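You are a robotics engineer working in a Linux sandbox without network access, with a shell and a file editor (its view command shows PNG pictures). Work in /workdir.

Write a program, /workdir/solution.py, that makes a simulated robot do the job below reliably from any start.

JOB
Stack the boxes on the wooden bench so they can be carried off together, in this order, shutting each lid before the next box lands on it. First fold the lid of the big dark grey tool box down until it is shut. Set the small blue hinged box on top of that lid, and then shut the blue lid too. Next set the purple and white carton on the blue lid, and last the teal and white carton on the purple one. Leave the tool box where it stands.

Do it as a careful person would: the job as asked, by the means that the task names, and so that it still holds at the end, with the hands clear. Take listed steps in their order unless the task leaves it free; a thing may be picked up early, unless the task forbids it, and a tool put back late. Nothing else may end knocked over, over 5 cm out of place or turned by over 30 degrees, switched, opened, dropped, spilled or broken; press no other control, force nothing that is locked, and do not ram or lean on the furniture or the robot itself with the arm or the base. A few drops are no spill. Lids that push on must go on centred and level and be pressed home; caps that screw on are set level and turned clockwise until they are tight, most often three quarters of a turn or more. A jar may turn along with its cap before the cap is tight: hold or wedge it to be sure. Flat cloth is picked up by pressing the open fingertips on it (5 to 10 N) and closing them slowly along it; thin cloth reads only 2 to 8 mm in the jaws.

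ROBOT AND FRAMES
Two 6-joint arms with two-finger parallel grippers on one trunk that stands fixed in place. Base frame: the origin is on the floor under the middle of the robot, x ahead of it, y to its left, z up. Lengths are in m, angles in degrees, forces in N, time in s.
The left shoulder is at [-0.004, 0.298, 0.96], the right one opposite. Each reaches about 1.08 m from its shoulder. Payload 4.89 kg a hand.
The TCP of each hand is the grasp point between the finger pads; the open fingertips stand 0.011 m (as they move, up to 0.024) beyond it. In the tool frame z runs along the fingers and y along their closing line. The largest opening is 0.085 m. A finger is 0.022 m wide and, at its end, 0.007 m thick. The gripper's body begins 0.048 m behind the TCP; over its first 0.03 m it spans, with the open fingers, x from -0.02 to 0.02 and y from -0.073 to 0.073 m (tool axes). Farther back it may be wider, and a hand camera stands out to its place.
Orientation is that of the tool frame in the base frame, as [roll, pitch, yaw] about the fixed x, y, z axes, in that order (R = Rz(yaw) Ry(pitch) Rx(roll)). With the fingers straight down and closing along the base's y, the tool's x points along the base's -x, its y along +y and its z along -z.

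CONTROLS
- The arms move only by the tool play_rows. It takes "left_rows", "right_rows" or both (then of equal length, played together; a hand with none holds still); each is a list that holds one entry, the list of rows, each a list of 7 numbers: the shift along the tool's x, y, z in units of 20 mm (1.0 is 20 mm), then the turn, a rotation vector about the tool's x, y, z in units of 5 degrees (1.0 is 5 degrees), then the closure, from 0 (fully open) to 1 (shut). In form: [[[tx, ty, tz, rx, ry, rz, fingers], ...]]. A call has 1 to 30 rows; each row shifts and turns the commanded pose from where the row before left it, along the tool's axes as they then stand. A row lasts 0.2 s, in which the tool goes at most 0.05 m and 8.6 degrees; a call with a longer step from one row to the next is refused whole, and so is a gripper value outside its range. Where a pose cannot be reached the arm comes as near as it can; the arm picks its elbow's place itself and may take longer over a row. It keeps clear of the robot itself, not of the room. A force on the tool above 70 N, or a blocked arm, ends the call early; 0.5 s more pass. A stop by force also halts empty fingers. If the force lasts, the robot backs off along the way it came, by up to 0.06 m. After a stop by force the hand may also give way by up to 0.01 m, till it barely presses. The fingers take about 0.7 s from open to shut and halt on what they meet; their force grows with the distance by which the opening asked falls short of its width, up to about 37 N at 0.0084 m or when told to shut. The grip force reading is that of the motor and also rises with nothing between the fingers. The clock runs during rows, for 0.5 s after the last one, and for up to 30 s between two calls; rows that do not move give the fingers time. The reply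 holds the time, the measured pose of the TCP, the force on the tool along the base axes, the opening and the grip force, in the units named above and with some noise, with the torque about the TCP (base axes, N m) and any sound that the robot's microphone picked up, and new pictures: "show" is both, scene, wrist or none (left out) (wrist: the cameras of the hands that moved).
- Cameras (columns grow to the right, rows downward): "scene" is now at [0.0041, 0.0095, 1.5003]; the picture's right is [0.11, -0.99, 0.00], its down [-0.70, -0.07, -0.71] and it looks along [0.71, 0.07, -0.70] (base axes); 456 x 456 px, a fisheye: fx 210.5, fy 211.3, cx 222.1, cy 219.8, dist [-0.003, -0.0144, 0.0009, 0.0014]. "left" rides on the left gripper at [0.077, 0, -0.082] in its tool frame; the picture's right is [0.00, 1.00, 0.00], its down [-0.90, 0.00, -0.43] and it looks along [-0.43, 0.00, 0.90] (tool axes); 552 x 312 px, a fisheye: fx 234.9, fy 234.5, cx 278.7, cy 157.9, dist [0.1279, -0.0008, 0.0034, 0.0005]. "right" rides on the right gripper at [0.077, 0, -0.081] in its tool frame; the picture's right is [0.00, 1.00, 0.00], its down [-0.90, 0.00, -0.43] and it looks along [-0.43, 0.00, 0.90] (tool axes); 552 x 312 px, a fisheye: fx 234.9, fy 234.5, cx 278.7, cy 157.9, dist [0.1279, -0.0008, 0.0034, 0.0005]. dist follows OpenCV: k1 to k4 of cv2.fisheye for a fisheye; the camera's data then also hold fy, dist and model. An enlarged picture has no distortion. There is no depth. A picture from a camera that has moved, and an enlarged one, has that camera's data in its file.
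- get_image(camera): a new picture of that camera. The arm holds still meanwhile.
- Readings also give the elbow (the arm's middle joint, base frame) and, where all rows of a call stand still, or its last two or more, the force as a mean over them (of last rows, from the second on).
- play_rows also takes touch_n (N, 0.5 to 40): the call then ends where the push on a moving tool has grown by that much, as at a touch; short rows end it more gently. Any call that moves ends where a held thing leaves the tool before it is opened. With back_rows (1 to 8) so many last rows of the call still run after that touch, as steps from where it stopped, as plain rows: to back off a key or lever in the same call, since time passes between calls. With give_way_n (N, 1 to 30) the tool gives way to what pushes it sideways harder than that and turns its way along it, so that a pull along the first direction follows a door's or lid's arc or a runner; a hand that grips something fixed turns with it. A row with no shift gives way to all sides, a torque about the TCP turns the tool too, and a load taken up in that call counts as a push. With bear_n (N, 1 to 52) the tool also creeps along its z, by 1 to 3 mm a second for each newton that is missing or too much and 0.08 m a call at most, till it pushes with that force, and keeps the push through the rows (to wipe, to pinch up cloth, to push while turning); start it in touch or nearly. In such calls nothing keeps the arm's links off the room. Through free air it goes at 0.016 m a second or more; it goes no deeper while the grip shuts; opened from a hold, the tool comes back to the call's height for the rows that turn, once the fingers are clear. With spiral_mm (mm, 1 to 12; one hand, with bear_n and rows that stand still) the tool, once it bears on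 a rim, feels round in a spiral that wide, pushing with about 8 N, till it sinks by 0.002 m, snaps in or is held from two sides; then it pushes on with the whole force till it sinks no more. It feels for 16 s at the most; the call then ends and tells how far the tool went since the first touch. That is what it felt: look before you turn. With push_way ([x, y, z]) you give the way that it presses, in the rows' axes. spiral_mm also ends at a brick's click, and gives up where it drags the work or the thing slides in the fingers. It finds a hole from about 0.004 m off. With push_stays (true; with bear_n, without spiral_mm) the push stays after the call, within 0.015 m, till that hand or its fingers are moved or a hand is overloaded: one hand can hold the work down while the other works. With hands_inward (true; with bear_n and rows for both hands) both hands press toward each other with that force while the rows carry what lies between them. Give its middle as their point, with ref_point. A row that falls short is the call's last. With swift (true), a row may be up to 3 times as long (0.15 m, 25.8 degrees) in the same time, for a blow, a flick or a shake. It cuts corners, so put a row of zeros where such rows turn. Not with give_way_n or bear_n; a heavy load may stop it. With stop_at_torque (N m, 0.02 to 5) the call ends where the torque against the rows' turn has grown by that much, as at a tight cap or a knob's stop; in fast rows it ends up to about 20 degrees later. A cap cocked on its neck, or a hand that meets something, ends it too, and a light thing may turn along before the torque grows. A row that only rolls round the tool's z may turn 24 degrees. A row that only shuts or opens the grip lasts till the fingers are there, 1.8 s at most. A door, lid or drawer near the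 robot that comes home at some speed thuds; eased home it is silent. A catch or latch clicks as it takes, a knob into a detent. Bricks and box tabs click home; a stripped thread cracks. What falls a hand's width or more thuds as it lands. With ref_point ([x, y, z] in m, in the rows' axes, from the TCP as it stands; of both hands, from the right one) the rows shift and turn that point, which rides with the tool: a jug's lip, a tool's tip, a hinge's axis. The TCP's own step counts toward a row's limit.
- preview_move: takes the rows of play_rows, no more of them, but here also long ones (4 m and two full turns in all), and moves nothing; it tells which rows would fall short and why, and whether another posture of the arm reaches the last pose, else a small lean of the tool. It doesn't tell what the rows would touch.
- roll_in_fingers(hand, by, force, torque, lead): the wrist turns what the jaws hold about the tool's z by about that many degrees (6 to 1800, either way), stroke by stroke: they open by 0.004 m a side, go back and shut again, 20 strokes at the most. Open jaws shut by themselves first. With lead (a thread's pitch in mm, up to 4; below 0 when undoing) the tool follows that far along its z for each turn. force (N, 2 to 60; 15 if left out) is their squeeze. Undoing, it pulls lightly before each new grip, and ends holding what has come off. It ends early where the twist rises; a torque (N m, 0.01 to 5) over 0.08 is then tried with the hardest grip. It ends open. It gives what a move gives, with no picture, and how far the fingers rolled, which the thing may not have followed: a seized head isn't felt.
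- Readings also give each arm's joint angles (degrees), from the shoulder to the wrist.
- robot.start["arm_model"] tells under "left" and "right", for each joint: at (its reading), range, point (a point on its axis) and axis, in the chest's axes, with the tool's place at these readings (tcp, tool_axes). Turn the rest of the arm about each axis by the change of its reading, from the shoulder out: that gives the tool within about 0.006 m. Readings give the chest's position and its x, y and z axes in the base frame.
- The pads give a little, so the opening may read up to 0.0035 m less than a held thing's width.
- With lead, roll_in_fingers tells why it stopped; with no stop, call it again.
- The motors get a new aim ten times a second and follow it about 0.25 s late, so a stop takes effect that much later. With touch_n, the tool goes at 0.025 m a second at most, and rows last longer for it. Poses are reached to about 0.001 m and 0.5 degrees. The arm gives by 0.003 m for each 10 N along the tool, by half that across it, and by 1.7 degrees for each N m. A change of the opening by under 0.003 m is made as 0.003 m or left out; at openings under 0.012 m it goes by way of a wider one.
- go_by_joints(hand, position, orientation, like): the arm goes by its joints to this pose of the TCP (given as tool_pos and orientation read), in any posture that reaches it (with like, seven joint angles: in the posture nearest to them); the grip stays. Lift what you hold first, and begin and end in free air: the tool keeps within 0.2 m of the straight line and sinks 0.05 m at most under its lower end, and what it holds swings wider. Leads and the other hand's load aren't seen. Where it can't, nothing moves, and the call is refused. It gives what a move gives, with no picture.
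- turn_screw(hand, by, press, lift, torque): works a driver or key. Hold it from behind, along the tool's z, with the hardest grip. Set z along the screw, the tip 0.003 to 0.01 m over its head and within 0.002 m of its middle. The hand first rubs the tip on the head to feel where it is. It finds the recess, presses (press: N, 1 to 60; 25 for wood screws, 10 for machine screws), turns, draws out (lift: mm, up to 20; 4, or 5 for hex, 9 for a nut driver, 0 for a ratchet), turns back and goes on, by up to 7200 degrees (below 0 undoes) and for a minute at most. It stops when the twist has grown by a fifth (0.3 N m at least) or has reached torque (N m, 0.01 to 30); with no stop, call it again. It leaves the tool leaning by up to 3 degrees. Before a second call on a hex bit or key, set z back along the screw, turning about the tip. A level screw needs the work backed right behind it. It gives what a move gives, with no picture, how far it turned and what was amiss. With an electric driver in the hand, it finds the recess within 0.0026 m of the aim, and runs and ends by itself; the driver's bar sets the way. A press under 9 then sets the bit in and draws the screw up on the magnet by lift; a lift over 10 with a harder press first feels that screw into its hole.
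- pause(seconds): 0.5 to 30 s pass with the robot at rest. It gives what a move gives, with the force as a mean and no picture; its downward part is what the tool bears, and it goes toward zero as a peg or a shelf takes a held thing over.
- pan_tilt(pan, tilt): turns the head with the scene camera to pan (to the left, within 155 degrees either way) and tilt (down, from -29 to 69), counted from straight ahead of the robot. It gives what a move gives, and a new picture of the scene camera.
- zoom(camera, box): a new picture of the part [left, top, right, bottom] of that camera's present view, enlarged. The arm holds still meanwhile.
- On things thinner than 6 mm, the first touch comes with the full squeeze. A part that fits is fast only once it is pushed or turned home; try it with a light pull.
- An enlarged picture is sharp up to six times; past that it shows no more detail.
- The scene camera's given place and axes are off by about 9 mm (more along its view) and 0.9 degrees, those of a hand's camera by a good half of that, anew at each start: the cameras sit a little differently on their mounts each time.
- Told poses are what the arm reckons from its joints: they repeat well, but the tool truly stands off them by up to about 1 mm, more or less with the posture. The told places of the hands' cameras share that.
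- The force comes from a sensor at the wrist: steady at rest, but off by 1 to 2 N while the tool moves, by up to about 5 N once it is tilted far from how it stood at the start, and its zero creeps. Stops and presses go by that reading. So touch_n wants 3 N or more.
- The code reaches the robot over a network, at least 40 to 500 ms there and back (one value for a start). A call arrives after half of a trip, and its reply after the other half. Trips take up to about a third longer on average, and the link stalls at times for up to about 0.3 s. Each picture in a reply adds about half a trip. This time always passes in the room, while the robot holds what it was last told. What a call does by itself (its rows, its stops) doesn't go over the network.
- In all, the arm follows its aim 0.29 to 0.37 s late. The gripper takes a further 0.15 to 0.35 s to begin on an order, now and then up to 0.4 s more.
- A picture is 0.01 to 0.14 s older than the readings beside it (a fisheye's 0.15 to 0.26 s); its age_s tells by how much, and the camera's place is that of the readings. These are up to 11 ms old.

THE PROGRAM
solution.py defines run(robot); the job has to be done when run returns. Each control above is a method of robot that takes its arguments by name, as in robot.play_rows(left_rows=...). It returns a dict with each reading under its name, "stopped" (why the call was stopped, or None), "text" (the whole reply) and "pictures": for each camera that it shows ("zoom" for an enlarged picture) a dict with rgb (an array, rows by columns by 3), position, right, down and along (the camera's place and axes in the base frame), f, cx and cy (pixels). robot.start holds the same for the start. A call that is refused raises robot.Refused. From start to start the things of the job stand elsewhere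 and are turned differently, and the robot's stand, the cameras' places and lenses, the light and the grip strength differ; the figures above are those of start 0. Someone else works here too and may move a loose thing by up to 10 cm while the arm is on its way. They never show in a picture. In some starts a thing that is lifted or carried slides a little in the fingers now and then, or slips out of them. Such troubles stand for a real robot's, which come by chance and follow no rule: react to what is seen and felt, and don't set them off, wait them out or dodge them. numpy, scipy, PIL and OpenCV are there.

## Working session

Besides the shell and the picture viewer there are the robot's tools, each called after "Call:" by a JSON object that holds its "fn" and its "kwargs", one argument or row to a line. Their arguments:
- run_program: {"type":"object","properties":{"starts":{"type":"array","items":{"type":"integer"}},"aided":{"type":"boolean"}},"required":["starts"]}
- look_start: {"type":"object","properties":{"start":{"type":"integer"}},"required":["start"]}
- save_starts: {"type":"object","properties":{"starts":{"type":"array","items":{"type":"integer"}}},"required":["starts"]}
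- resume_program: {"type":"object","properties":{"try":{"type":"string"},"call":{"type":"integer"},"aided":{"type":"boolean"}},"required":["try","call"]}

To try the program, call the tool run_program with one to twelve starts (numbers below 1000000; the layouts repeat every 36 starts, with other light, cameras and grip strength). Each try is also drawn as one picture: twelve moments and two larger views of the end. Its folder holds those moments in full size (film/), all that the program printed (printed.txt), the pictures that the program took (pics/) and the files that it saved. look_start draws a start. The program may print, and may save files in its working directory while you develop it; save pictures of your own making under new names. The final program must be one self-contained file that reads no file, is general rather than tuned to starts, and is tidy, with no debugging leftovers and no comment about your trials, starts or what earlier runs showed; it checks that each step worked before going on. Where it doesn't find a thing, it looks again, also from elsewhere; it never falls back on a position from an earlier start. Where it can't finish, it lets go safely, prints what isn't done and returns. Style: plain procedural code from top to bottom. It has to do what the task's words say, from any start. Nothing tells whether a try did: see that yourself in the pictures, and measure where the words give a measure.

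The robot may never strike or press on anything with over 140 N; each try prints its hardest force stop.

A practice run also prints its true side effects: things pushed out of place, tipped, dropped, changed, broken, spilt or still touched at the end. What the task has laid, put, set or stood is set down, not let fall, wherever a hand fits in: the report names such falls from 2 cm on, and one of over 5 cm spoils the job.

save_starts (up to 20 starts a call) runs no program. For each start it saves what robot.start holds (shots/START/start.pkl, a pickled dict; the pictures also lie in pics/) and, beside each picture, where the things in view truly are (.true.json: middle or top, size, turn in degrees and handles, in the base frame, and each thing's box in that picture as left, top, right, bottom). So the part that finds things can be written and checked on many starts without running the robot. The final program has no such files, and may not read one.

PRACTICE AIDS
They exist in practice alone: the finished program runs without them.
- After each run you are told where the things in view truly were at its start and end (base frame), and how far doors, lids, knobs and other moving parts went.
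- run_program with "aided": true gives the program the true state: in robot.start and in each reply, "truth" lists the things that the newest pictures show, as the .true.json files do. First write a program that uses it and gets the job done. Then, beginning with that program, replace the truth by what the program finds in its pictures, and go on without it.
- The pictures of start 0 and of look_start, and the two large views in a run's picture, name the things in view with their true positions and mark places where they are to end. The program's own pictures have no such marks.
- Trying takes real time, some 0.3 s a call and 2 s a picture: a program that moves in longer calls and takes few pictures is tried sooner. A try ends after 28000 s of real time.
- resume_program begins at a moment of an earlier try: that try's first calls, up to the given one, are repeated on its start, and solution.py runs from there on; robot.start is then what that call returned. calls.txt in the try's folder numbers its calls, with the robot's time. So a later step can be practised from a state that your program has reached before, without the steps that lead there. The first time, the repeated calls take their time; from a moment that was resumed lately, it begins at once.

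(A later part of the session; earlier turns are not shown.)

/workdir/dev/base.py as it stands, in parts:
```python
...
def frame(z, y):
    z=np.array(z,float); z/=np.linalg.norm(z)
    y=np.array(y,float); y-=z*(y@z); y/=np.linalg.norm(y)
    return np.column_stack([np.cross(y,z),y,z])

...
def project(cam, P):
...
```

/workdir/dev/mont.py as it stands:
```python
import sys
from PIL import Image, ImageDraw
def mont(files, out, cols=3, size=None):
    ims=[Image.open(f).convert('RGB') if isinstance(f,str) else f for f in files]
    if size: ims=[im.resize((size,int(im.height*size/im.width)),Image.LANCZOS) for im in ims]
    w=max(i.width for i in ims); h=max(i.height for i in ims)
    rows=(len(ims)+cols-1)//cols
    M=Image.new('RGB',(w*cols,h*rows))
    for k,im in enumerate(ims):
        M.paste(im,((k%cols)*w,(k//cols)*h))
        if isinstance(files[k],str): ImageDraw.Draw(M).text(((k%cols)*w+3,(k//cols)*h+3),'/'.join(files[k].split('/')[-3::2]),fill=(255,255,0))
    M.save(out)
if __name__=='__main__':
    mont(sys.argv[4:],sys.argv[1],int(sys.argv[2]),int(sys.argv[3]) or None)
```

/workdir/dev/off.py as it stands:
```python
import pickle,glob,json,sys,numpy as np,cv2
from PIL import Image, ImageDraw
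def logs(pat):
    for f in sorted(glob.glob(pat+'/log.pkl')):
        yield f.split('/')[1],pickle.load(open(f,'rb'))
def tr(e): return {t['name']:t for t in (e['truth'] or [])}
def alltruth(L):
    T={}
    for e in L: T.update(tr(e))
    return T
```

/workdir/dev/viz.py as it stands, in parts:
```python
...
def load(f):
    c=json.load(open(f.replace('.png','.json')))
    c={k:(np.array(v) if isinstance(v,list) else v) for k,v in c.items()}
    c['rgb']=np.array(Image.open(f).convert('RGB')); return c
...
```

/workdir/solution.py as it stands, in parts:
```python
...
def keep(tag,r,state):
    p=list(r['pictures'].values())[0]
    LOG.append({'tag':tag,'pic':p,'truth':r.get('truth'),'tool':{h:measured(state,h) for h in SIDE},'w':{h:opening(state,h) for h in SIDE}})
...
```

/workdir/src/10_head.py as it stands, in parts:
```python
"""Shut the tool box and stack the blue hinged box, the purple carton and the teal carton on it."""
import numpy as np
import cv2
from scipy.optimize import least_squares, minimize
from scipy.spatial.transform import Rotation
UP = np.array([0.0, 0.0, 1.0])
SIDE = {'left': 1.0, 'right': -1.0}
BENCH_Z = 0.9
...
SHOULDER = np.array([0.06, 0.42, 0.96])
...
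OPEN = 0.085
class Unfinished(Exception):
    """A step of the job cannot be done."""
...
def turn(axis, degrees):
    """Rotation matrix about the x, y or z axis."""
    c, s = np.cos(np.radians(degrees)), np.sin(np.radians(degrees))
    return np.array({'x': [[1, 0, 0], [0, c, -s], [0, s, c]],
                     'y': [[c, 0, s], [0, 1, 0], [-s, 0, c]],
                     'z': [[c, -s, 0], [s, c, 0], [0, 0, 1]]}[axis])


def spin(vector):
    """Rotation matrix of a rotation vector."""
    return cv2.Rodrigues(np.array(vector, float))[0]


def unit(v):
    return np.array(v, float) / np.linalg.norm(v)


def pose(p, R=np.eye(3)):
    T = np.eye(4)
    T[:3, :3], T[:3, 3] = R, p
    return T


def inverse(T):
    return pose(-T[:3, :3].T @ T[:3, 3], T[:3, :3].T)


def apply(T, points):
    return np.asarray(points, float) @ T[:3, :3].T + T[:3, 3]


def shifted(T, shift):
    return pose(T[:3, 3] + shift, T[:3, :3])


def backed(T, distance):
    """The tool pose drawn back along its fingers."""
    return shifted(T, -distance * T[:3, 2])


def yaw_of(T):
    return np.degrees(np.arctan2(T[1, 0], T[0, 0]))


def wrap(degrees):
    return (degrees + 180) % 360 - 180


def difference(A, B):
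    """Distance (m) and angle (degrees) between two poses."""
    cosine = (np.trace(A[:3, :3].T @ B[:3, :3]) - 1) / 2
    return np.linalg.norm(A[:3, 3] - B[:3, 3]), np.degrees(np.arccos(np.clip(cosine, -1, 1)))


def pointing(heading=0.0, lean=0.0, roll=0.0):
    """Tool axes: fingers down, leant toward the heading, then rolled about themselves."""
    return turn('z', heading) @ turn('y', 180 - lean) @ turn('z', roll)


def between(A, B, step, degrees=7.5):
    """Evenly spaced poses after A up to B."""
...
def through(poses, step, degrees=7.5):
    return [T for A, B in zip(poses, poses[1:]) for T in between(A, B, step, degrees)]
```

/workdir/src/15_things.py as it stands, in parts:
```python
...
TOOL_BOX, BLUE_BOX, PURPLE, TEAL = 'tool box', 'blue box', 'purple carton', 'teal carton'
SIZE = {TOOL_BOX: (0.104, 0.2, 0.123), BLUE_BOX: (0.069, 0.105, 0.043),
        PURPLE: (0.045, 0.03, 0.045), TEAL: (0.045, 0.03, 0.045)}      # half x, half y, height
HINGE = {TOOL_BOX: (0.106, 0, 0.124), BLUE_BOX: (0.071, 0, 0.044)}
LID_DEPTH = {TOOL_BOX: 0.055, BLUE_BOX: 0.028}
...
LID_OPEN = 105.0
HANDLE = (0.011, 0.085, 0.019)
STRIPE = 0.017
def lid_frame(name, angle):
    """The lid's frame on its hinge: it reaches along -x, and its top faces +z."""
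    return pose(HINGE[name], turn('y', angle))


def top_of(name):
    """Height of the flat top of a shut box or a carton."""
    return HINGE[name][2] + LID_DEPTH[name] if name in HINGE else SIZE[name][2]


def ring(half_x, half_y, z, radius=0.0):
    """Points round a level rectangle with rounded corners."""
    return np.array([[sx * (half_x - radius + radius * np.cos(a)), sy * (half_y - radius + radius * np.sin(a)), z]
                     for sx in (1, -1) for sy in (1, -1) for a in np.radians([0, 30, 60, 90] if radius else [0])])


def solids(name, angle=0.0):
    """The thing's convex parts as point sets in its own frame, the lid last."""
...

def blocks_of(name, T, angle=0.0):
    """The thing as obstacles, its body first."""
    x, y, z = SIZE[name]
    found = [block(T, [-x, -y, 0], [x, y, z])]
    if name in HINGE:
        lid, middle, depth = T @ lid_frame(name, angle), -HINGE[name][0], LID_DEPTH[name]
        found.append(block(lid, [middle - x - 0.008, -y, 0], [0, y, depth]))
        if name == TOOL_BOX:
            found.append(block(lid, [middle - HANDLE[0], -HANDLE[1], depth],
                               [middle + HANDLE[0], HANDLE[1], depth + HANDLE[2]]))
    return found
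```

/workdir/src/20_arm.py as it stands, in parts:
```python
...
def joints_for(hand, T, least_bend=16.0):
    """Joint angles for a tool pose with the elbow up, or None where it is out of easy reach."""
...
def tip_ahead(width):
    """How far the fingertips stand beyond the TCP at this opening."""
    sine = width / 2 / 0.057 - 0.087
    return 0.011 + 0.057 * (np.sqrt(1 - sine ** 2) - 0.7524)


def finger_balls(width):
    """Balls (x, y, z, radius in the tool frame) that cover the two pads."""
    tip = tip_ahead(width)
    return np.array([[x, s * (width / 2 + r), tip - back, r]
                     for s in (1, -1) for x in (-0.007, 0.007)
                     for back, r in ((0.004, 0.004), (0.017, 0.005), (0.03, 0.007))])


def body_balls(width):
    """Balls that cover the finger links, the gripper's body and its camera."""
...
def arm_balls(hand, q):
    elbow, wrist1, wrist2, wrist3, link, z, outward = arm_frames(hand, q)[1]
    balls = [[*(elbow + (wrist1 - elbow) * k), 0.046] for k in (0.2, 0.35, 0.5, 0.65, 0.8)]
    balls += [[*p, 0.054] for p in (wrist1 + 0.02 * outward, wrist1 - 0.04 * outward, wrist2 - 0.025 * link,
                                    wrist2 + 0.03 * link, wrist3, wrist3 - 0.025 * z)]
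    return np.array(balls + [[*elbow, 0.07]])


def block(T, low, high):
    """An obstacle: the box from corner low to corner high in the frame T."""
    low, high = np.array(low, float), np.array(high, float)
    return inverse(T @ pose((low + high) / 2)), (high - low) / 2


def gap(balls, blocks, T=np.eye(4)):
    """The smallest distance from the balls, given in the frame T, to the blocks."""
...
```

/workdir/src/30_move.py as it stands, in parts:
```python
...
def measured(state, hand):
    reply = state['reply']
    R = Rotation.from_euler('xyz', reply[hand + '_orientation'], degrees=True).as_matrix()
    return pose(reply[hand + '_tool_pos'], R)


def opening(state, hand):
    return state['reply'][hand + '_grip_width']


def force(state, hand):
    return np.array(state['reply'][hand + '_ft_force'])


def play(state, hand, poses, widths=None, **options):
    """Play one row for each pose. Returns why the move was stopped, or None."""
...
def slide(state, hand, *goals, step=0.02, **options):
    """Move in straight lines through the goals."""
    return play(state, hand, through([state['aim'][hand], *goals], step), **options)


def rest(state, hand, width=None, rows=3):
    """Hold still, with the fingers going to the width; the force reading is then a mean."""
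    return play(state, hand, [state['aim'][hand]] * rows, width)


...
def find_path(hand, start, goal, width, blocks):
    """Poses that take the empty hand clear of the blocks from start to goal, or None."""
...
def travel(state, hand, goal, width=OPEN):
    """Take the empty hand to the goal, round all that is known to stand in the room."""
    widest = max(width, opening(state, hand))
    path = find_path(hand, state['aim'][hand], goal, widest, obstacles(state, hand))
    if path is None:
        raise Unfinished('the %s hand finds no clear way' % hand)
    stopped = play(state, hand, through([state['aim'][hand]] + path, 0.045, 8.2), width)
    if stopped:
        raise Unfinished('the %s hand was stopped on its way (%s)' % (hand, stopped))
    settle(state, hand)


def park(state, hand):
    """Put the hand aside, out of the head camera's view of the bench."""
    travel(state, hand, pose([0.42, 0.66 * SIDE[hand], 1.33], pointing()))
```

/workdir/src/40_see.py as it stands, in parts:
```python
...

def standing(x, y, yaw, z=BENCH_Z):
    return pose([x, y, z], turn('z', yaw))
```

View /workdir/pics/m.png

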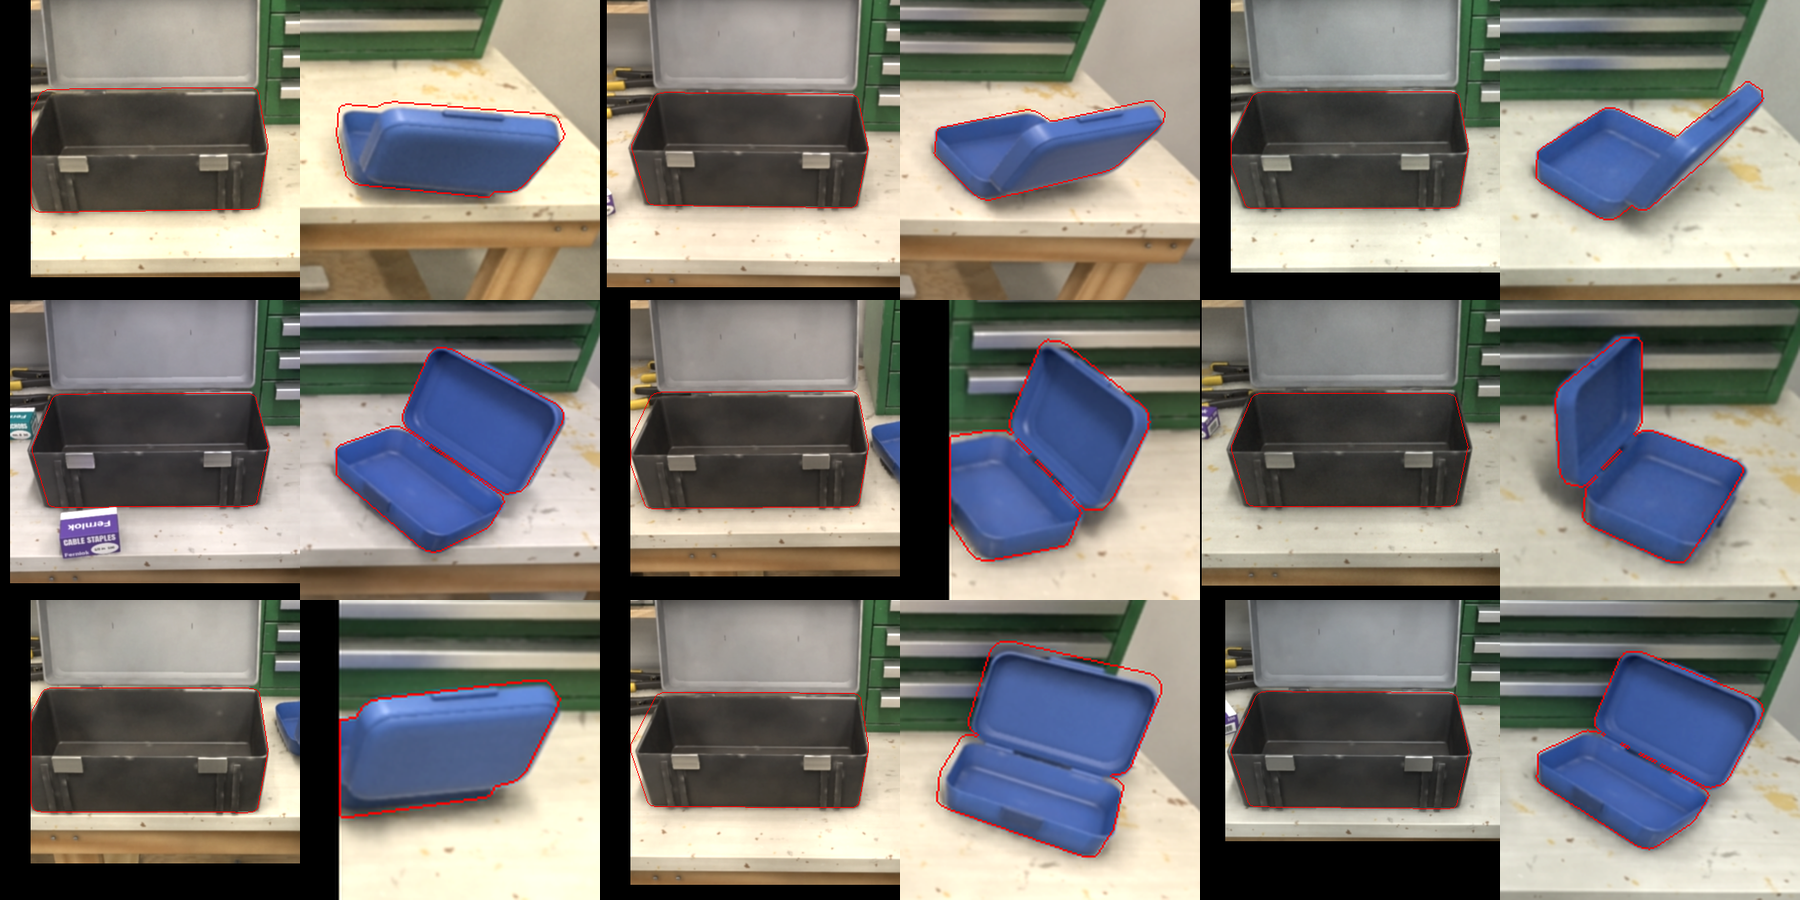

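```bash
cd /workdir && python3 - <<'EOF'
import sys; sys.path.insert(0,'dev')
from off import *
lay={}
for k in range(36):
    T={}
    for f in glob.glob(f'shots/{k}/pics/*.true.json'):
        for t in json.load(open(f))['things']: T[t['name']]=t
    for name,L in logs(f'runs/01[12]_start{k}'): T.update(alltruth(L))
    p=T['second tool box lid']['pivot']
    lay[k]={'tool box':[p[0]-0.106,p[1],0],'blue box':[*T['lunch box']['centre'][:2],T['lunch box']['yaw']+90],
      'purple carton':[*T['staple carton']['centre'][:2],T['staple carton']['yaw']],'teal carton':[*T['anchor carton']['centre'][:2],T['anchor carton']['yaw']]}
    dr={n:t['centre'] for n,t in T.items() if 'drawer' in n}
    if dr: print(k,list(dr.items())[:2])
chest={0:.985,1:.993,2:.955,13:1.005,16:1.045,20:1.01,22:1.05,27:.98,28:.995,29:.975,3:.975,31:.937,35:1.055,6:.993,9:1.037}
for k in lay: lay[k]['chest']=chest.get(k,0.98)
json.dump(lay,open('dev/layouts.json','w'))
EOF
python3 - <<'EOF'
import sys; sys.path.insert(0,'/workdir/dev')
import os; os.chdir('/workdir')
from off import *
from mont import mont
exec(open('dev/base.py').read())
ims=[]
for name,L in list(logs('runs/01[12]_*'))[:15]:
    p=[e for e in L if e['tag']=='scene'][0]['pic']
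    xs,ys=np.meshgrid(np.arange(1.3,0.4,-0.005),np.arange(1.25,-1.0,-0.005),indexing='ij')
    uv=project(p,np.column_stack([xs.ravel(),ys.ravel(),np.full(xs.size,0.9)])).reshape(*xs.shape,2).astype(np.float32)
    im=cv2.remap(p['rgb'],uv[...,0],uv[...,1],cv2.INTER_LINEAR)
    for x in (0.6,1.0): cv2.line(im,(0,int((1.3-x)/.005)),(449,int((1.3-x)/.005)),(255,0,0),1)
    for y in (-0.7,0,0.7): cv2.line(im,(int((1.25-y)/.005),0),(int((1.25-y)/.005),179),(255,0,0),1)
    im=Image.fromarray(im); ImageDraw.Draw(im).text((2,2),name,fill=(255,255,0)); ims.append(im)
mont(ims,'pics/m.png',3)
EOF
```

```text
(no output)
```

View /workdir/pics/m.png

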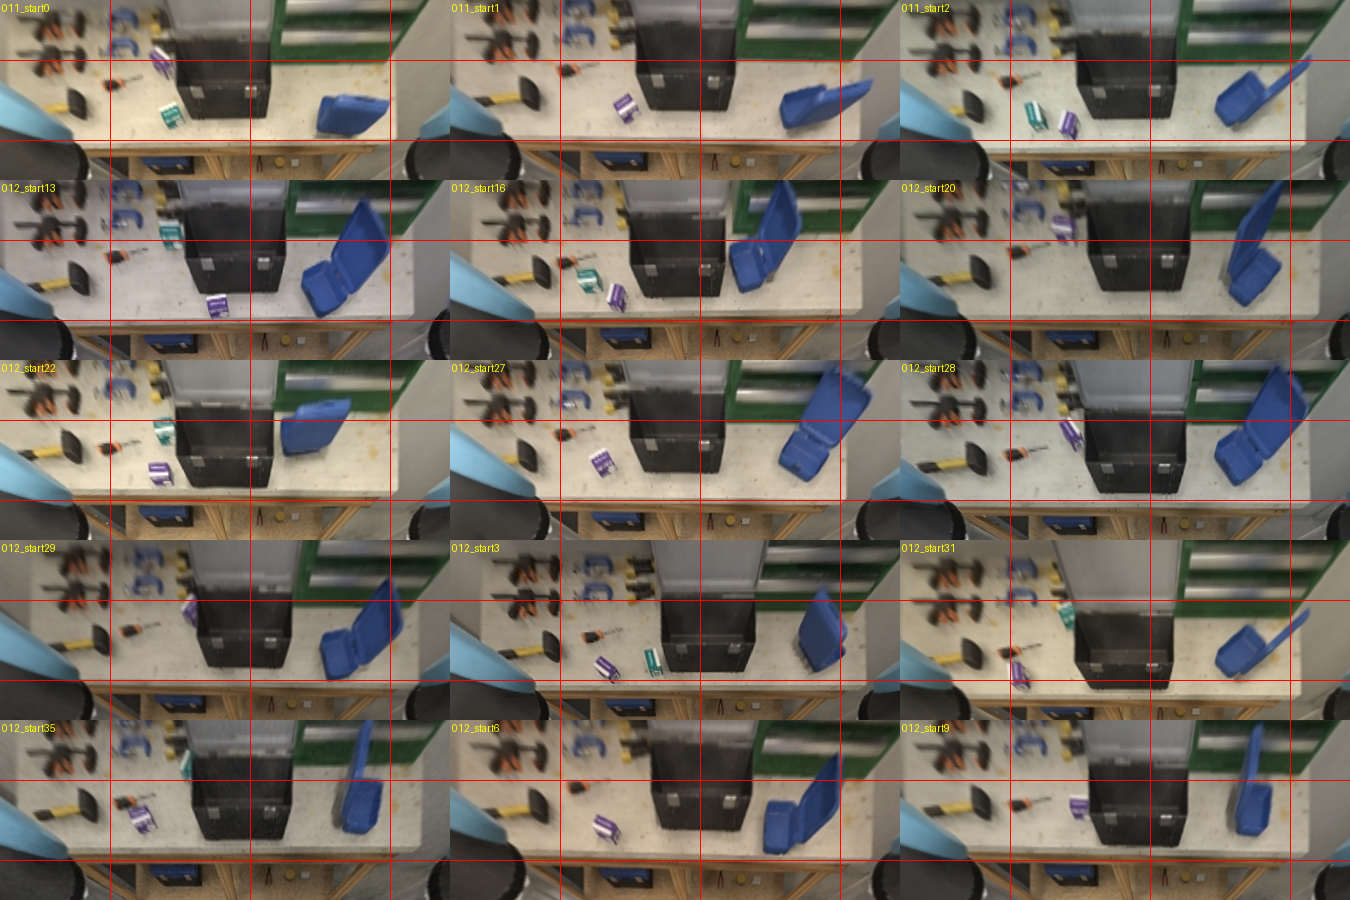

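```bash
cd /workdir && python3 - <<'EOF'
s=open('src/20_arm.py').read()
i=s.index('def block(')
s=s[:i]+'''def gap(balls, blocks):
    """The smallest distance from the balls to the blocks."""
    least = 1.0
    for into, half in blocks:
        outside = np.abs(apply(into, balls[:, :3])) - half
        distance = np.linalg.norm(np.maximum(outside, 0), axis=1) + np.minimum(outside.max(axis=1), 0)
        least = min(least, (distance - balls[:, 3]).min())
    return least


def swept(balls, poses):
    """The balls, given in a moving frame, at each of its poses."""
    return np.vstack([np.column_stack([apply(T, balls[:, :3]), balls[:, 3]]) for T in poses])


def joints_along(hand, poses):
    """Joint angles for each pose, or None where the arm cannot follow them."""
    joints = []
    for T in poses:
        q = joints_for(hand, T)
        if q is None or (joints and np.abs(q - joints[-1]).max() > 90):
            return None
        joints.append(q)
    return joints


def clearance(hand, poses, width, blocks, touched=()):
    """The smallest gap along the poses, or -1 out of reach. The pads may meet the touched blocks."""
    joints = joints_along(hand, poses)
    if joints is None:
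        return -1.0
    rest_of_arm = np.vstack([swept(body_balls(width), poses)] + [arm_balls(hand, q) for q in joints])
    return min(gap(swept(finger_balls(width), poses), blocks), gap(rest_of_arm, [*blocks, *touched]))
'''
s=s.replace("balls = [[*(elbow + (wrist1 - elbow) * k), 0.046]","balls = [[*(elbow + (wrist1 - elbow) * k), 0.054]").replace("[[*p, 0.054] for p in","[[*p, 0.062] for p in")
open('src/20_arm.py','w').write(s)
t=open('src/15_things.py').read()
t=t.replace("def blocks_of(",'''def block(T, low, high):
    """An obstacle: the box from corner low to corner high in the frame T."""
    low, high = np.array(low, float), np.array(high, float)
    return inverse(T @ pose((low + high) / 2)), (high - low) / 2


def blocks_of(''')
t+='''

def skin(name, angle=0.0):
    """Points over the thing's surface in its own frame, as balls of no size."""
    points = []
    for into, half in blocks_of(name, np.eye(4), angle):
        lines = [np.linspace(-h, h, int(h / 0.018) + 2) for h in half]
        points.append(apply(inverse(into), np.stack(np.meshgrid(*lines), axis=-1).reshape(-1, 3)))
    points = np.vstack(points)
    return np.column_stack([points, np.zeros(len(points))])


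def standing(x, y, yaw, z=BENCH_Z):
    return pose([x, y, z], turn('z', yaw))


def obstacles(state, but=()):
    """The furniture and the things, as far as they have been seen."""
    blocks = list(state['furniture'])
    for name, T in state['at'].items():
        if name not in but:
            blocks += blocks_of(name, T, state['lid'].get(name, 0.0))
    return blocks
'''
open('src/15_things.py','w').write(t)
u=open('src/40_see.py').read()
u=u[:u.index("\n\ndef standing(")]
open('src/40_see.py','w').write(u)
EOF
cat > src/50_plan.py <<'EOF'


# ---------------------------------------------------------------- planning a carry

HELD_WIDTH = {BLUE_BOX: 0.003, PURPLE: 0.06, TEAL: 0.06}
LOOSE_WIDTH = {BLUE_BOX: 0.035, PURPLE: 0.08, TEAL: 0.08}
APPROACH = 0.055


def grips(name):
    """Tool poses in the thing's frame, the better first: across a carton, or on a wall of the blue box."""
    x, y, z = SIZE[name]
    if name == BLUE_BOX:
        spots = [([0.002 - x, 0, z - 0.014], 90, 0), ([0.02, y - 0.002, z - 0.014], 0, 0),
                 ([0.02, 0.002 - y, z - 0.014], 0, 0)]
    else:
        spots = [([0, 0, z - 0.016], 0, 0)]
    found = []
    for middle, heading, penalty in spots:
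        for lean in range(-45, 46, 5):
            for roll in (0, 180):
                T = backed(pose(middle, pointing(heading, lean, roll)), tip_ahead(HELD_WIDTH[name]) - 0.013)
                found.append((abs(lean) + penalty, T))
    return [T for _, T in sorted(found, key=lambda pair: pair[0])]


def grip_fits(hand, name, T, grip, blocks):
    """Whether the open hand can come to this grip on the thing at T, and leave it."""
    tool = T @ grip
    if joints_for(hand, tool, 22.0) is None:
        return False
    own = blocks_of(name, T, LID_OPEN)
    body = block(T, [-SIZE[name][0], -SIZE[name][1], 0], np.array(SIZE[name]) - [0, 0, 0.008 * (name == BLUE_BOX)])
    way = [backed(tool, d) for d in (APPROACH, APPROACH / 2, 0)]
    return (clearance(hand, way, LOOSE_WIDTH[name], blocks + own[1:]) > 0.005
            and clearance(hand, way[2:], HELD_WIDTH[name], [], [body]) > 0.001)


def carry_path(hand, name, start, goal, grip, blocks):
    """Level poses of the held thing from just above start to just above goal, or None."""
    load = skin(name, LID_OPEN)
    a, b = (np.append(T[:3, 3] + UP * rise, yaw_of(T)) for T, rise in ((start, 0.03), (goal, 0.03)))
    shoulder = SHOULDER[:2] * [1, SIDE[hand]]
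    chance = np.random.default_rng(0)
    for turned in sorted((wrap(b[3] - a[3]) + k for k in (0, 360, -360)), key=abs)[:2]:
        b[3] = a[3] + turned
        rolls = [joints_for(hand, T @ grip)[5] for T in (start, goal)]
        if abs(rolls[1] - rolls[0] + SIDE[hand] * turned) > 130:
            continue
        for attempt in range(60):
            draw, corners = min(1.0, attempt / 25), [a]
            for share in (0.15, 0.85):
                via = a + (b - a) * np.clip(share + draw * chance.normal(0, 0.3, 4), 0, 1)
                via[:2] += unit(shoulder - via[:2]) * draw * chance.uniform(0, 0.12) + draw * chance.normal(0, 0.03, 2)
                via[2] = max(a[2], b[2]) + 0.015 - draw * chance.uniform(0, 0.15) * (share < 0.5) * (b[2] > a[2] + 0.05)
                corners.append(via)
            values = [a]
            for p, q in zip(corners, corners[1:] + [b]):
                n = int(max(np.linalg.norm(q[:3] - p[:3]) / 0.025, abs(q[3] - p[3]) / 6)) + 1
                values += [p + (q - p) * k / n for k in range(1, n + 1)]
            path = [standing(x, y, yaw, z) for x, y, z, yaw in values]
            tools = [T @ grip for T in path]
            wanted = [min(0.02, measure - 0.003) for measure in
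                      (gap(swept(load, [path[0], path[-1]]), blocks),
                       clearance(hand, [tools[0]], HELD_WIDTH[name], blocks),
                       clearance(hand, [tools[-1]], HELD_WIDTH[name], blocks))]
            if min(wanted) < -0.5:
                return None
            if (joints_along(hand, tools) and gap(swept(load, path), blocks) >= wanted[0]
                    and clearance(hand, tools, HELD_WIDTH[name], blocks) >= min(wanted[1:])):
                return path
    return None


def plan_carry(hand, name, start, goals, blocks):
    """The first goal that some grip serves, with that grip and the way there, or None."""
    usable = [grip for grip in grips(name) if grip_fits(hand, name, start, grip, blocks)]
    for goal in goals:
        for grip in usable:
            if grip_fits(hand, name, goal, grip, blocks):
                path = carry_path(hand, name, start, goal, grip, blocks)
                if path:
                    return goal, grip, path
    return None
EOF
cat > dev/p1.py <<'EOF'
import json,time,sys
for f in ('10_head','15_things','20_arm','50_plan'): exec(open('src/%s.py'%f).read())
lay=json.load(open('dev/layouts.json'))
def make(k):
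    l=lay[str(k)]; c=l['chest']
    return {'at':{n:standing(*l[n]) for n in SIZE},'lid':{TOOL_BOX:0,BLUE_BOX:105},
      'furniture':[block(np.eye(4),[0.5,-1,0.5],[1.5,1.5,0.9]),block(np.eye(4),[c-0.025,-0.8,0.9],[1.5,-0.06,1.27]),block(np.eye(4),[c+0.09,0.2,1.08],[1.5,1.5,1.45])]}
def desc(g):
    return 'p(%.2f %.2f) lean %d cam %d'%(g[0,3],g[1,3],round(np.degrees(np.arccos(-g[2,2]))),np.sign(g[2,0]))
if __name__=='__main__':
  for k in range(36):
    s=make(k); out='%2d'%k; t0=time.time()
    goal=s['at'][TOOL_BOX]@standing(0,-0.157,90,top_of(TOOL_BOX))
    p=plan_carry('right',BLUE_BOX,s['at'][BLUE_BOX],[goal],obstacles(s,[BLUE_BOX]))
    out+=' blue %s %.1fs'%(p and desc(p[1]),time.time()-t0)
    s['at'][BLUE_BOX]=goal; s['lid'][BLUE_BOX]=0
    base=goal@pose([0.012,0,top_of(BLUE_BOX)])
    for n in (PURPLE,TEAL):
        t0=time.time(); res=[]
        for y in (0,-15,-30,-45,-90):
            goals=[standing(*base[:2,3],y+f,base[2,3]) for f in (0,180)]
            p=plan_carry('left',n,s['at'][n],goals,obstacles(s,[n]))
            res.append(round(np.degrees(np.arccos(-p[1][2,2]))) if p else None)
        out+=' | %s %.1fs'%(res,time.time()-t0)
        s['at'][n]=standing(*base[:2,3],-30,base[2,3]); base=shifted(base,UP*0.045)
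    print(out,flush=True)
EOF
python3 dev/p1.py
```

```text
 0 blue None 0.1s | [None, None, None, None, None] 0.1s | [None, None, 30, 35, None] 0.4s
 1 blue None 2.7s | [None, 35, 35, 35, None] 0.3s | [None, None, None, None, None] 0.0s
 2 blue None 1.6s | [25, 25, 20, 25, None] 0.5s | [30, 30, 30, 30, None] 0.2s
 3 blue p(-0.07 -0.00) lean 0 cam 1 0.1s | [None, 35, 35, None, None] 0.7s | [None, None, None, None, None] 0.2s
 4 blue None 3.7s | [20, 20, 15, 20, 30] 3.8s | [None, None, None, None, None] 0.1s
 5 blue None 3.0s | [None, None, None, None, None] 0.7s | [None, None, 20, 25, None] 0.2s
 6 blue None 1.7s | [None, None, None, None, None] 0.2s | [None, None, None, None, None] 0.1s
 7 blue None 0.1s | [20, 15, 15, 15, None] 1.5s | [None, 25, 20, 25, None] 0.2s
 8 blue None 0.9s | [None, 25, 25, 25, None] 0.8s | [35, 35, 30, 35, None] 0.3s
 9 blue p(-0.07 -0.00) lean 0 cam 1 0.1s | [None, None, None, None, None] 0.2s | [None, None, None, None, None] 0.1s
10 blue None 0.1s | [None, None, None, None, None] 2.1s | [None, None, None, None, None] 0.1s
11 blue None 2.2s | [None, None, 30, 30, None] 1.7s | [None, None, None, None, None] 0.1s
12 blue None 3.5s | [None, 35, 35, 35, None] 0.2s | [None, None, None, None, None] 0.2s
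13 blue None 2.7s | [None, None, 35, 35, None] 0.2s | [None, None, None, None, None] 0.0s
14 blue None 0.1s | [None, None, None, None, 35] 0.4s | [35, 30, 30, None, None] 1.5s
15 blue p(-0.07 -0.00) lean 0 cam -1 0.1s | [None, None, None, None, None] 0.2s | [None, None, 25, 30, None] 0.2s
16 blue None 0.1s | [30, 30, 25, 30, None] 2.0s | [None, None, None, None, None] 0.6s
17 blue p(-0.07 -0.00) lean 0 cam 1 0.2s | [None, 15, 15, 15, 25] 4.9s | [None, 20, 20, None, None] 0.1s
18 blue p(-0.07 -0.00) lean 0 cam 1 0.1s | [20, 20, 20, 20, None] 1.8s | [30, 25, 25, 25, 35] 0.3s
19 blue p(-0.07 -0.00) lean 0 cam 1 0.1s | [15, 15, 15, None, None] 1.7s | [20, None, None, None, 30] 0.5s
20 blue p(0.02 0.10) lean 0 cam -1 0.1s | [None, None, None, None, None] 0.0s | [None, None, None, None, None] 0.0s
21 blue p(-0.07 -0.00) lean 0 cam 1 0.1s | [30, 30, None, None, None] 1.7s | [None, None, None, None, None] 0.0s
22 blue None 0.0s | [None, None, None, 20, 35] 0.2s | [None, None, None, 25, None] 0.2s
23 blue p(-0.07 -0.00) lean 0 cam 1 0.1s | [None, None, None, 25, None] 0.2s | [None, None, 30, 30, None] 0.3s
24 blue None 3.6s | [None, None, None, None, None] 1.9s | [None, 30, 30, 30, None] 0.1s
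25 blue None 4.0s | [20, 20, 15, 15, None] 0.1s | [None, None, 20, 20, 35] 2.3s
26 blue p(-0.07 -0.00) lean 0 cam 1 0.1s | [None, None, None, None, None] 1.0s | [35, 30, 30, 30, None] 0.2s
27 blue None 0.8s | [None, None, 30, 30, None] 1.1s | [None, None, None, None, None] 0.0s
28 blue None 3.3s | [None, 20, 20, 20, None] 0.3s | [None, None, None, None, None] 0.1s
29 blue None 3.1s | [30, 30, 25, 25, None] 0.5s | [None, None, None, None, None] 0.0s
30 blue None 1.7s | [None, None, None, None, 35] 0.4s | [30, 25, 25, 25, None] 0.2s
31 blue None 3.4s | [10, 10, 10, 10, None] 5.5s | [None, None, 15, 15, 20] 0.2s
32 blue p(-0.07 -0.00) lean 0 cam 1 0.1s | [30, 25, 25, 25, 35] 0.3s | [None, None, None, None, None] 0.8s
33 blue p(-0.07 -0.00) lean 0 cam 1 0.1s | [None, None, None, 25, 35] 0.2s | [None, None, None, 30, None] 0.2s
34 blue None 2.0s | [15, 15, None, None, 25] 2.7s | [None, None, None, None, None] 0.0s
35 blue p(-0.07 -0.00) lean 0 cam 1 0.1s | [None, None, None, 30, None] 0.5s | [None, 35, 35, 35, None] 0.2s
```

```bash
cd /workdir && python3 - <<'EOF'
exec(open('dev/p1.py').read().split("if __name__")[0])
for h in SIDE:
    for y in (0,30): print(h,y,np.round(joints_for(h,pose([0.7,0.3*SIDE[h],1.0],turn('z',y)@pointing()))))
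EOF
```

```text
left 0 [ -1.  22.  84. 106.  90.  -1.]
left 30 [ -1.  22.  84. 106.  90.  29.]
right 0 [ -1.  22.  84. 106.  90.  -1.]
right 30 [ -1.  22.  84. 106.  90. -31.]
```

```bash
cd /workdir && sed -i 's/rolls\[1\] - rolls\[0\] + SIDE\[hand\] \* turned/rolls[1] - rolls[0] - SIDE[hand] * turned/' src/50_plan.py && python3 dev/p1.py
```

```text
 0 blue p(0.02 0.10) lean 0 cam -1 0.1s | [None, None, None, None, None] 0.1s | [35, 35, 30, 35, None] 0.4s
 1 blue p(0.02 0.10) lean 0 cam -1 0.1s | [None, 35, 35, 35, None] 0.2s | [None, None, None, None, None] 0.0s
 2 blue p(0.02 0.10) lean 0 cam -1 0.1s | [25, 25, 20, 25, None] 0.5s | [30, 30, 30, 30, None] 0.2s
 3 blue p(-0.07 -0.00) lean 0 cam 1 0.1s | [None, 35, 35, 35, None] 0.2s | [None, None, None, None, None] 0.1s
 4 blue p(0.02 0.10) lean 0 cam -1 0.1s | [20, 20, 15, 20, 30] 0.2s | [None, None, None, None, None] 0.0s
 5 blue p(0.02 0.10) lean 0 cam -1 0.1s | [20, None, 15, 20, 30] 0.4s | [25, 25, 20, 25, None] 0.2s
 6 blue p(0.02 0.10) lean 0 cam -1 0.1s | [None, None, None, None, None] 0.2s | [None, None, None, None, None] 0.0s
 7 blue p(0.02 0.10) lean 0 cam -1 0.1s | [20, 15, 15, 15, 30] 0.2s | [25, 25, 20, 25, None] 0.2s
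 8 blue p(0.02 0.10) lean 0 cam -1 0.2s | [30, 25, 25, 25, None] 0.2s | [35, 35, 30, 35, None] 0.2s
 9 blue p(-0.07 -0.00) lean 0 cam 1 0.1s | [30, 25, 25, 25, None] 0.4s | [None, None, None, None, None] 0.1s
10 blue p(-0.07 -0.00) lean 0 cam 1 0.1s | [30, 25, 25, 25, None] 0.4s | [None, None, None, None, None] 0.0s
11 blue p(0.02 0.10) lean 0 cam -1 0.1s | [35, 30, 30, 30, None] 0.2s | [None, None, None, None, None] 0.1s
12 blue p(-0.07 -0.00) lean 0 cam 1 0.1s | [None, 35, 35, 35, None] 0.3s | [None, None, None, None, None] 0.2s
13 blue p(0.02 0.10) lean 0 cam -1 0.1s | [None, 35, 35, 35, None] 0.3s | [None, None, None, None, None] 0.0s
14 blue p(-0.07 -0.00) lean 0 cam 1 0.1s | [30, 25, 25, 25, 35] 0.3s | [35, 30, 30, 30, None] 0.2s
15 blue p(-0.07 -0.00) lean 0 cam -1 0.1s | [None, None, None, None, None] 0.1s | [30, 30, 25, 30, None] 0.4s
16 blue None 0.0s | [30, 30, 25, 30, None] 0.3s | [35, 35, 30, 35, None] 0.2s
17 blue p(-0.07 -0.00) lean 0 cam -1 0.1s | [15, 15, 15, 15, 25] 0.2s | [None, 20, 20, 20, None] 0.2s
18 blue p(-0.07 -0.00) lean 0 cam 1 0.1s | [20, 20, 20, 20, 30] 0.1s | [30, 25, 25, 25, 35] 0.3s
19 blue p(-0.07 -0.00) lean 0 cam 1 0.1s | [15, 15, 15, 15, 20] 0.3s | [20, 20, 20, 20, 30] 0.3s
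20 blue p(0.02 0.10) lean 0 cam -1 0.1s | [None, None, None, None, None] 0.0s | [None, None, None, None, None] 0.0s
21 blue p(-0.07 -0.00) lean 0 cam 1 0.1s | [30, 30, 25, 25, None] 0.2s | [None, None, None, None, None] 0.0s
22 blue p(0.02 0.10) lean 0 cam -1 0.1s | [20, 20, 20, 20, 35] 0.2s | [30, 25, 25, 25, None] 0.2s
23 blue p(-0.07 -0.00) lean 0 cam 1 0.1s | [30, 25, 25, 25, None] 0.4s | [35, 35, 30, 30, None] 0.3s
24 blue p(-0.07 -0.00) lean 0 cam -1 0.1s | [25, 25, 25, 25, None] 0.4s | [None, 30, 30, 30, None] 0.1s
25 blue p(-0.07 -0.00) lean 0 cam -1 0.1s | [20, 20, 15, 15, 25] 0.1s | [25, 25, 20, 20, 35] 2.1s
26 blue p(-0.07 -0.00) lean 0 cam 1 0.1s | [25, 25, 25, 25, None] 0.3s | [35, 30, 30, 30, None] 0.2s
27 blue p(0.02 0.10) lean 0 cam -1 0.1s | [35, 30, 30, 30, None] 0.2s | [None, None, None, None, None] 0.0s
28 blue p(-0.07 -0.00) lean 0 cam 1 0.1s | [None, 20, 20, 20, None] 0.3s | [None, None, None, None, None] 0.1s
29 blue p(-0.07 -0.00) lean 0 cam 1 0.1s | [30, 30, 25, 25, None] 0.8s | [None, None, None, None, None] 0.0s
30 blue p(-0.07 -0.00) lean 0 cam -1 0.1s | [20, 20, 20, 20, 35] 0.3s | [30, 25, 25, 25, None] 0.2s
31 blue p(-0.07 -0.00) lean 0 cam -1 0.1s | [10, 10, 10, 10, 15] 0.3s | [15, 15, 15, 15, 20] 0.4s
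32 blue p(-0.07 -0.00) lean 0 cam 1 0.1s | [30, 25, 25, 25, 35] 0.3s | [35, 30, 30, 30, None] 0.3s
33 blue p(-0.07 -0.00) lean 0 cam 1 0.1s | [30, 25, 25, 25, 35] 0.2s | [35, 30, 30, 30, None] 0.4s
34 blue p(-0.07 -0.00) lean 0 cam -1 0.1s | [15, 15, 15, 15, 25] 0.2s | [None, None, None, None, None] 0.0s
35 blue p(-0.07 -0.00) lean 0 cam 1 0.1s | [30, 30, 25, 30, None] 0.2s | [None, 35, 35, 35, None] 0.4s
```

```bash
cd /workdir && python3 - <<'EOF'
s=open('src/30_move.py').read()
s=s.replace("find_path(hand, state['aim'][hand], goal, widest, obstacles(state, hand))","find_path(hand, state['aim'][hand], goal, widest, obstacles(state))")
i=s.index('def park(')
s=s[:i]+'''def park(state, hand):
    """Put the hand aside, out of the other arm's way and out of the head camera's view of the bench."""
    home = pose([0.42, 0.66 * SIDE[hand], 1.36], pointing())
    if difference(state['aim'][hand], home)[0] > 0.01:
        travel(state, hand, home)


def use(state, hand):
    """Make room for this hand."""
    park(state, 'left' if hand == 'right' else 'right')
'''
open('src/30_move.py','w').write(s)
EOF
cat > src/40_see.py <<'EOF'


# ---------------------------------------------------------------- seeing

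HUES = {BLUE_BOX: (205, 241, 0.27), PURPLE: (246, 310, 0.15), TEAL: (150, 197, 0.15), 'chest': (80, 148, 0.3)}
BENCH_GRID = np.array([[x, y, BENCH_Z + 0.01] for x in np.arange(0.55, 1.2, 0.008) for y in np.arange(-0.85, 0.85, 0.008)])


def camera_pose(picture):
    return pose(picture['position'], np.column_stack([picture['right'], picture['down'], picture['along']]))


def look(state, camera, points):
    """An enlarged view round the points, by the head's camera ('scene') or that of a hand."""
    lens = state['lens'][camera]
    if camera == 'scene':
        eye = camera_pose(lens)
    else:
        rest(state, camera, rows=1)
        eye = measured(state, camera) @ state['seat'][camera]
    seen = apply(inverse(eye), points)
    aside = np.linalg.norm(seen[:, :2], axis=1, keepdims=True) + 1e-9
    angle = np.arctan2(aside, seen[:, 2:])
    pixels = [lens['cx'], lens['cy']] + lens['f'] * angle * (1 + lens['dist'][0] * angle ** 2) * seen[:, :2] / aside
    size = np.array(lens['rgb'].shape[1::-1])
    side = np.clip(np.ptp(pixels, axis=0).max() + 16, 90, size.min())
    corner = np.clip((pixels.min(axis=0) + pixels.max(axis=0) - side) / 2, 0, size - side)
    box = [int(v) for v in (*corner, *(corner + side))]
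    picture = state['robot'].zoom(camera=camera, box=box)['pictures']['zoom']
    rgb = cv2.GaussianBlur(picture['rgb'], (0, 0), 0.8)
    return {'rgb': rgb, 'hsv': cv2.cvtColor(rgb.astype(np.float32) / 255, cv2.COLOR_RGB2HSV),
            'eye': camera_pose(picture) @ state['correction'][camera],
            'f': picture['f'], 'middle': np.array([picture['cx'], picture['cy']]),
            'fingers': [] if camera == 'scene' else finger_solids(measured(state, camera), opening(state, camera))}


def finger_solids(tool, width):
    """Convex parts that enclose the fingers as the hand's camera sees them."""
    tip, parts = tip_ahead(width), []
    for s in (1, -1):
        for near, far, half, inner, outer in ((tip - 0.04, tip, 0.011, 0, 0.008), (-0.05, tip - 0.011, 0.009, 0, 0.016),
                                              (-0.05, tip - 0.036, 0.02, -0.006, 0.03)):
            parts.append(apply(tool, [[x, s * (width / 2 + y), z]
                                      for x in (-half, half) for y in (inner, outer) for z in (near, far)]))
    return parts


def project(view, points):
    seen = (points - view['eye'][:3, 3]) @ view['eye'][:3, :3]
    return seen[:, :2] / np.maximum(seen[:, 2:], 0.01) * view['f'] + view['middle']


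def on_plane(view, pixels, z):
    """Where the lines of sight through the pixels meet the level plane at height z."""
    eye = view['eye']
    rays = (np.array(pixels, float) - view['middle']) / view['f'] @ eye[:3, :2].T + eye[:3, 2]
    return eye[:3, 3] + rays * (z - eye[2, 3]) / np.minimum(rays[..., 2:], -0.01)


def paint(view, parts):
    """The filled outline of convex parts, 255 inside."""
    canvas = np.zeros(view['rgb'].shape[:2], np.uint8)
    for points in parts:
        corners = (np.clip(project(view, points), -2e4, 2e4) * 16).astype(np.int32)
        cv2.fillConvexPoly(canvas, cv2.convexHull(corners), 255, cv2.LINE_AA, 4)
    return canvas


def morph(image, operation, size):
    size = int(size) // 2 * 2 + 1
    return cv2.morphologyEx(image.astype(np.uint8) if image.dtype == bool else image, operation, np.ones((size, size)))


def coloured(view, name):
    """The pixels that have the thing's colour."""
    hue, saturation, value = cv2.split(view['hsv'])
    if name == TOOL_BOX:
        return (value < 0.45 * np.percentile(value, 85)) & (saturation < 0.33)
    low, high, least = HUES[name]
    return (hue > low) & (hue < high) & (saturation > least) & (saturation * value > 0.035)


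def sight_gap(eye, points, blocks):
    """How near the lines of sight from the eye to the points come to the blocks."""
    along = np.vstack([points + (eye - points) * k for k in np.linspace(0.04, 0.9, 16)])
    return gap(np.column_stack([along, np.zeros(len(along))]), blocks)


def covered(state, view, names):
    """The pixels that the fingers and these things take up."""
    parts = [apply(state['at'][name], points) for name in names for points in solids(name, state['lid'].get(name, 0))]
    return morph(paint(view, parts + view['fingers']), cv2.MORPH_DILATE, 7) > 0


def fit(view, mask, hidden, parts, place, starts, steps, stripe=None):
    """The values for which place(values) puts the parts best on the mask.

    Also returns how well they fit (0 to 1) and what share of them is in sight.
    A stripe is a patch on the parts that is white instead.
    """
    weights = np.where(mask, 0.7, np.where(hidden, -0.02, -0.3)).astype(np.float32)
    layers = [(parts, weights)]
    if stripe is not None:
        blue = view['rgb'][..., 2].astype(np.float32)
        round_it = (morph(mask, cv2.MORPH_DILATE, 51) > morph(mask, cv2.MORPH_DILATE, 11)) & ~hidden
        whiter = np.clip(blue / np.percentile(blue[round_it], 70) - 1, -0.2, 0.2) if round_it.any() else 0 * blue
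        layers.append(([stripe], np.where(mask, -0.3, np.where(hidden, 0, whiter)).astype(np.float32) - weights))

    def cost(values):
        T, total = place(values), 0.0
        for group, worth in layers:
            canvas = paint(view, [apply(T, points) for points in group])
            x, y, w, h = cv2.boundingRect(canvas)
            total -= np.vdot(worth[y:y + h, x:x + w], canvas[y:y + h, x:x + w].astype(np.float32))
        return float(total)

    def improve(values, scale, rounds):
        simplex = np.vstack([values, values + np.diag(steps) * scale])
        return minimize(cost, values, method='Nelder-Mead', options={'initial_simplex': simplex, 'maxfev': rounds}).x

    tries = [improve(np.array(start, float), 1.0, 80) for start in sorted(starts, key=cost)[:8]]
    best = improve(improve(min(tries, key=cost), 0.5, 130), -0.2, 100)
    placed = [apply(place(best), points) for points in parts]
    inside = paint(view, placed) > 127
    shown = inside & (mask | ~hidden)
    if stripe is None:
        hits = (inside & mask).sum()
    else:
        hits = (shown & (morph(mask, cv2.MORPH_CLOSE, 0.2 * np.sqrt(inside.sum()) + 1) > 0)
                | shown & (paint(view, [apply(place(best), stripe)]) > 127)).sum()
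    astray = (mask & ~inside & (morph(inside, cv2.MORPH_DILATE, 41) > 0)).sum()
    corners = project(view, np.vstack(placed))
    framed = ((corners > 0) & (corners < mask.shape[::-1])).all(axis=1).mean()
    return best, hits / max(1, shown.sum() + astray), framed * shown.sum() / max(1, inside.sum())


def fit_thing(state, view, name, mask, place, starts, steps):
    """Fit the thing's shape, allowing for what stands in front of it."""
    x, y, z = SIZE[name]
    parts = solids(name, state['lid'].get(name, 0))[:1 if name == TOOL_BOX else 2]
    corners = apply(place(np.array(starts[0], float)), np.vstack([ring(x, y, 0.4 * z), ring(x, y, z)]))
    before = [other for other, T in state['at'].items() if other != name
              and sight_gap(view['eye'][:3, 3], corners, blocks_of(other, T, state['lid'].get(other, 0))) < 0.002]
    stripe = None if name in HINGE else ring(x, STRIPE / 2, z) + [0, STRIPE / 2 - y, 0]
    return fit(view, mask, covered(state, view, before), parts, place, starts, steps, stripe)


def levels(state, name):
    """What the thing may stand on, with the height of its foot there."""
    below = [other for other in ORDER[:ORDER.index(name)] if other in state['at'] and not state['lid'].get(other, 0)]
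    return [(None, BENCH_Z)] + [(other, state['at'][other][2, 3] + top_of(other)) for other in below]


def search(state, view, name):
    """The best pose for the thing in this view, how well it fits and what share of it is in sight."""
    mask = coloured(view, name)
    if name == TOOL_BOX:
        mask &= ~covered(state, view, [])
    solid = morph(mask, cv2.MORPH_OPEN, 9 if name == TOOL_BOX else 3)
    count, labels, stats, middles = cv2.connectedComponentsWithStats(morph(solid, cv2.MORPH_CLOSE, 0 if name in HINGE else 25))
    best = (None, 0.0, 0.0)
    for label in 1 + np.argsort(-stats[1:, cv2.CC_STAT_AREA])[:3]:
        for support, z in levels(state, name):
            middle = on_plane(view, middles[label], z + 0.7 * SIZE[name][2])
            pixel = np.linalg.norm(middle - view['eye'][:3, 3]) / view['f']
            if (stats[label, cv2.CC_STAT_AREA] * pixel ** 2 < 0.5 * SIZE[name][0] * SIZE[name][1]
                    or not 0.52 < middle[0] < 1.2 or abs(middle[1]) > 0.9):
                continue
            if support and np.any(np.abs(apply(inverse(state['at'][support]), middle)[:2]) > np.add(SIZE[support][:2], 0.03)):
                continue
            starts = [[*middle[:2], yaw] for yaw in ((0, -15, 15) if name == TOOL_BOX else range(0, 360, 15))]
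            if name == BLUE_BOX and state['lid'][name]:
                starts = [[*standing(*start)[:2] @ [-0.04, 0, 0, 1], start[2]] for start in starts]
            if name in state['at']:
                starts.append([*state['at'][name][:2, 3], yaw_of(state['at'][name])])
            near = mask & (morph(labels == label, cv2.MORPH_DILATE, 0.06 / pixel) > 0)
            values, quality, seen = fit_thing(state, view, name, near, lambda v: standing(*v, z), starts, [0.012, 0.012, 10])
            if quality * min(1, seen + 0.4) > best[1] * min(1, best[2] + 0.4):
                best = (standing(*values, z), quality, seen)
    return best


def map_clutter(state, view):
    """Note where this view shows tools and the like on the bench, and where it shows none."""
    _, saturation, value = cv2.split(view['hsv'])
    tools = morph((value < 0.36 * np.percentile(value, 85)) | (saturation > 0.56), cv2.MORPH_OPEN, 3)
    known = morph(covered(state, view, state['at']), cv2.MORPH_DILATE, 9) > 0
    u, v = np.round(project(view, BENCH_GRID)).astype(int).T
    cells = np.flatnonzero((u >= 0) & (v >= 0) & (u < tools.shape[1]) & (v < tools.shape[0]))
    cells = cells[~known[v[cells], u[cells]]]
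    state['clutter'][cells] = tools[v[cells], u[cells]]


def calibrate(state, hand):
    """Correct the place of the hand's camera by the outline of its open fingers against the wall."""
    edge = np.array([point for y in (0.0427, -0.0427) for point in
                     [[-0.0107, y, z] for z in (0.001, -0.006, -0.013)] + [[x, y, 0.011] for x in (-0.004, 0, 0.004)]
                     + [[0.0088, y * k, 0.011] for k in (1.05, 1.08, 1.12)]])
    spread = np.array([0.003, 0.003, 0.006, 0.005, 0.005, 0.005])
    for lean, z in ((65, 1.45), (80, 1.5)):
        travel(state, hand, pose([0.55, 0.55 * SIDE[hand], z], pointing(0, lean)))
        view = look(state, hand, apply(state['aim'][hand], edge * [1, 1.35, 1]))
        points = apply(measured(state, hand), edge)
        grey = view['rgb'].mean(axis=2)
        u, v = project(view, points).mean(axis=0).astype(int)
        dark = (grey < 0.62 * np.median(grey[v - 40:v + 40, u - 60:u + 60])).astype(np.uint8)
        outside = cv2.distanceTransform(1 - dark, cv2.DIST_L2, 0) - cv2.distanceTransform(dark, cv2.DIST_L2, 0)
        outside = cv2.GaussianBlur(outside, (0, 0), 1.0).astype(float)

        def correction(values):
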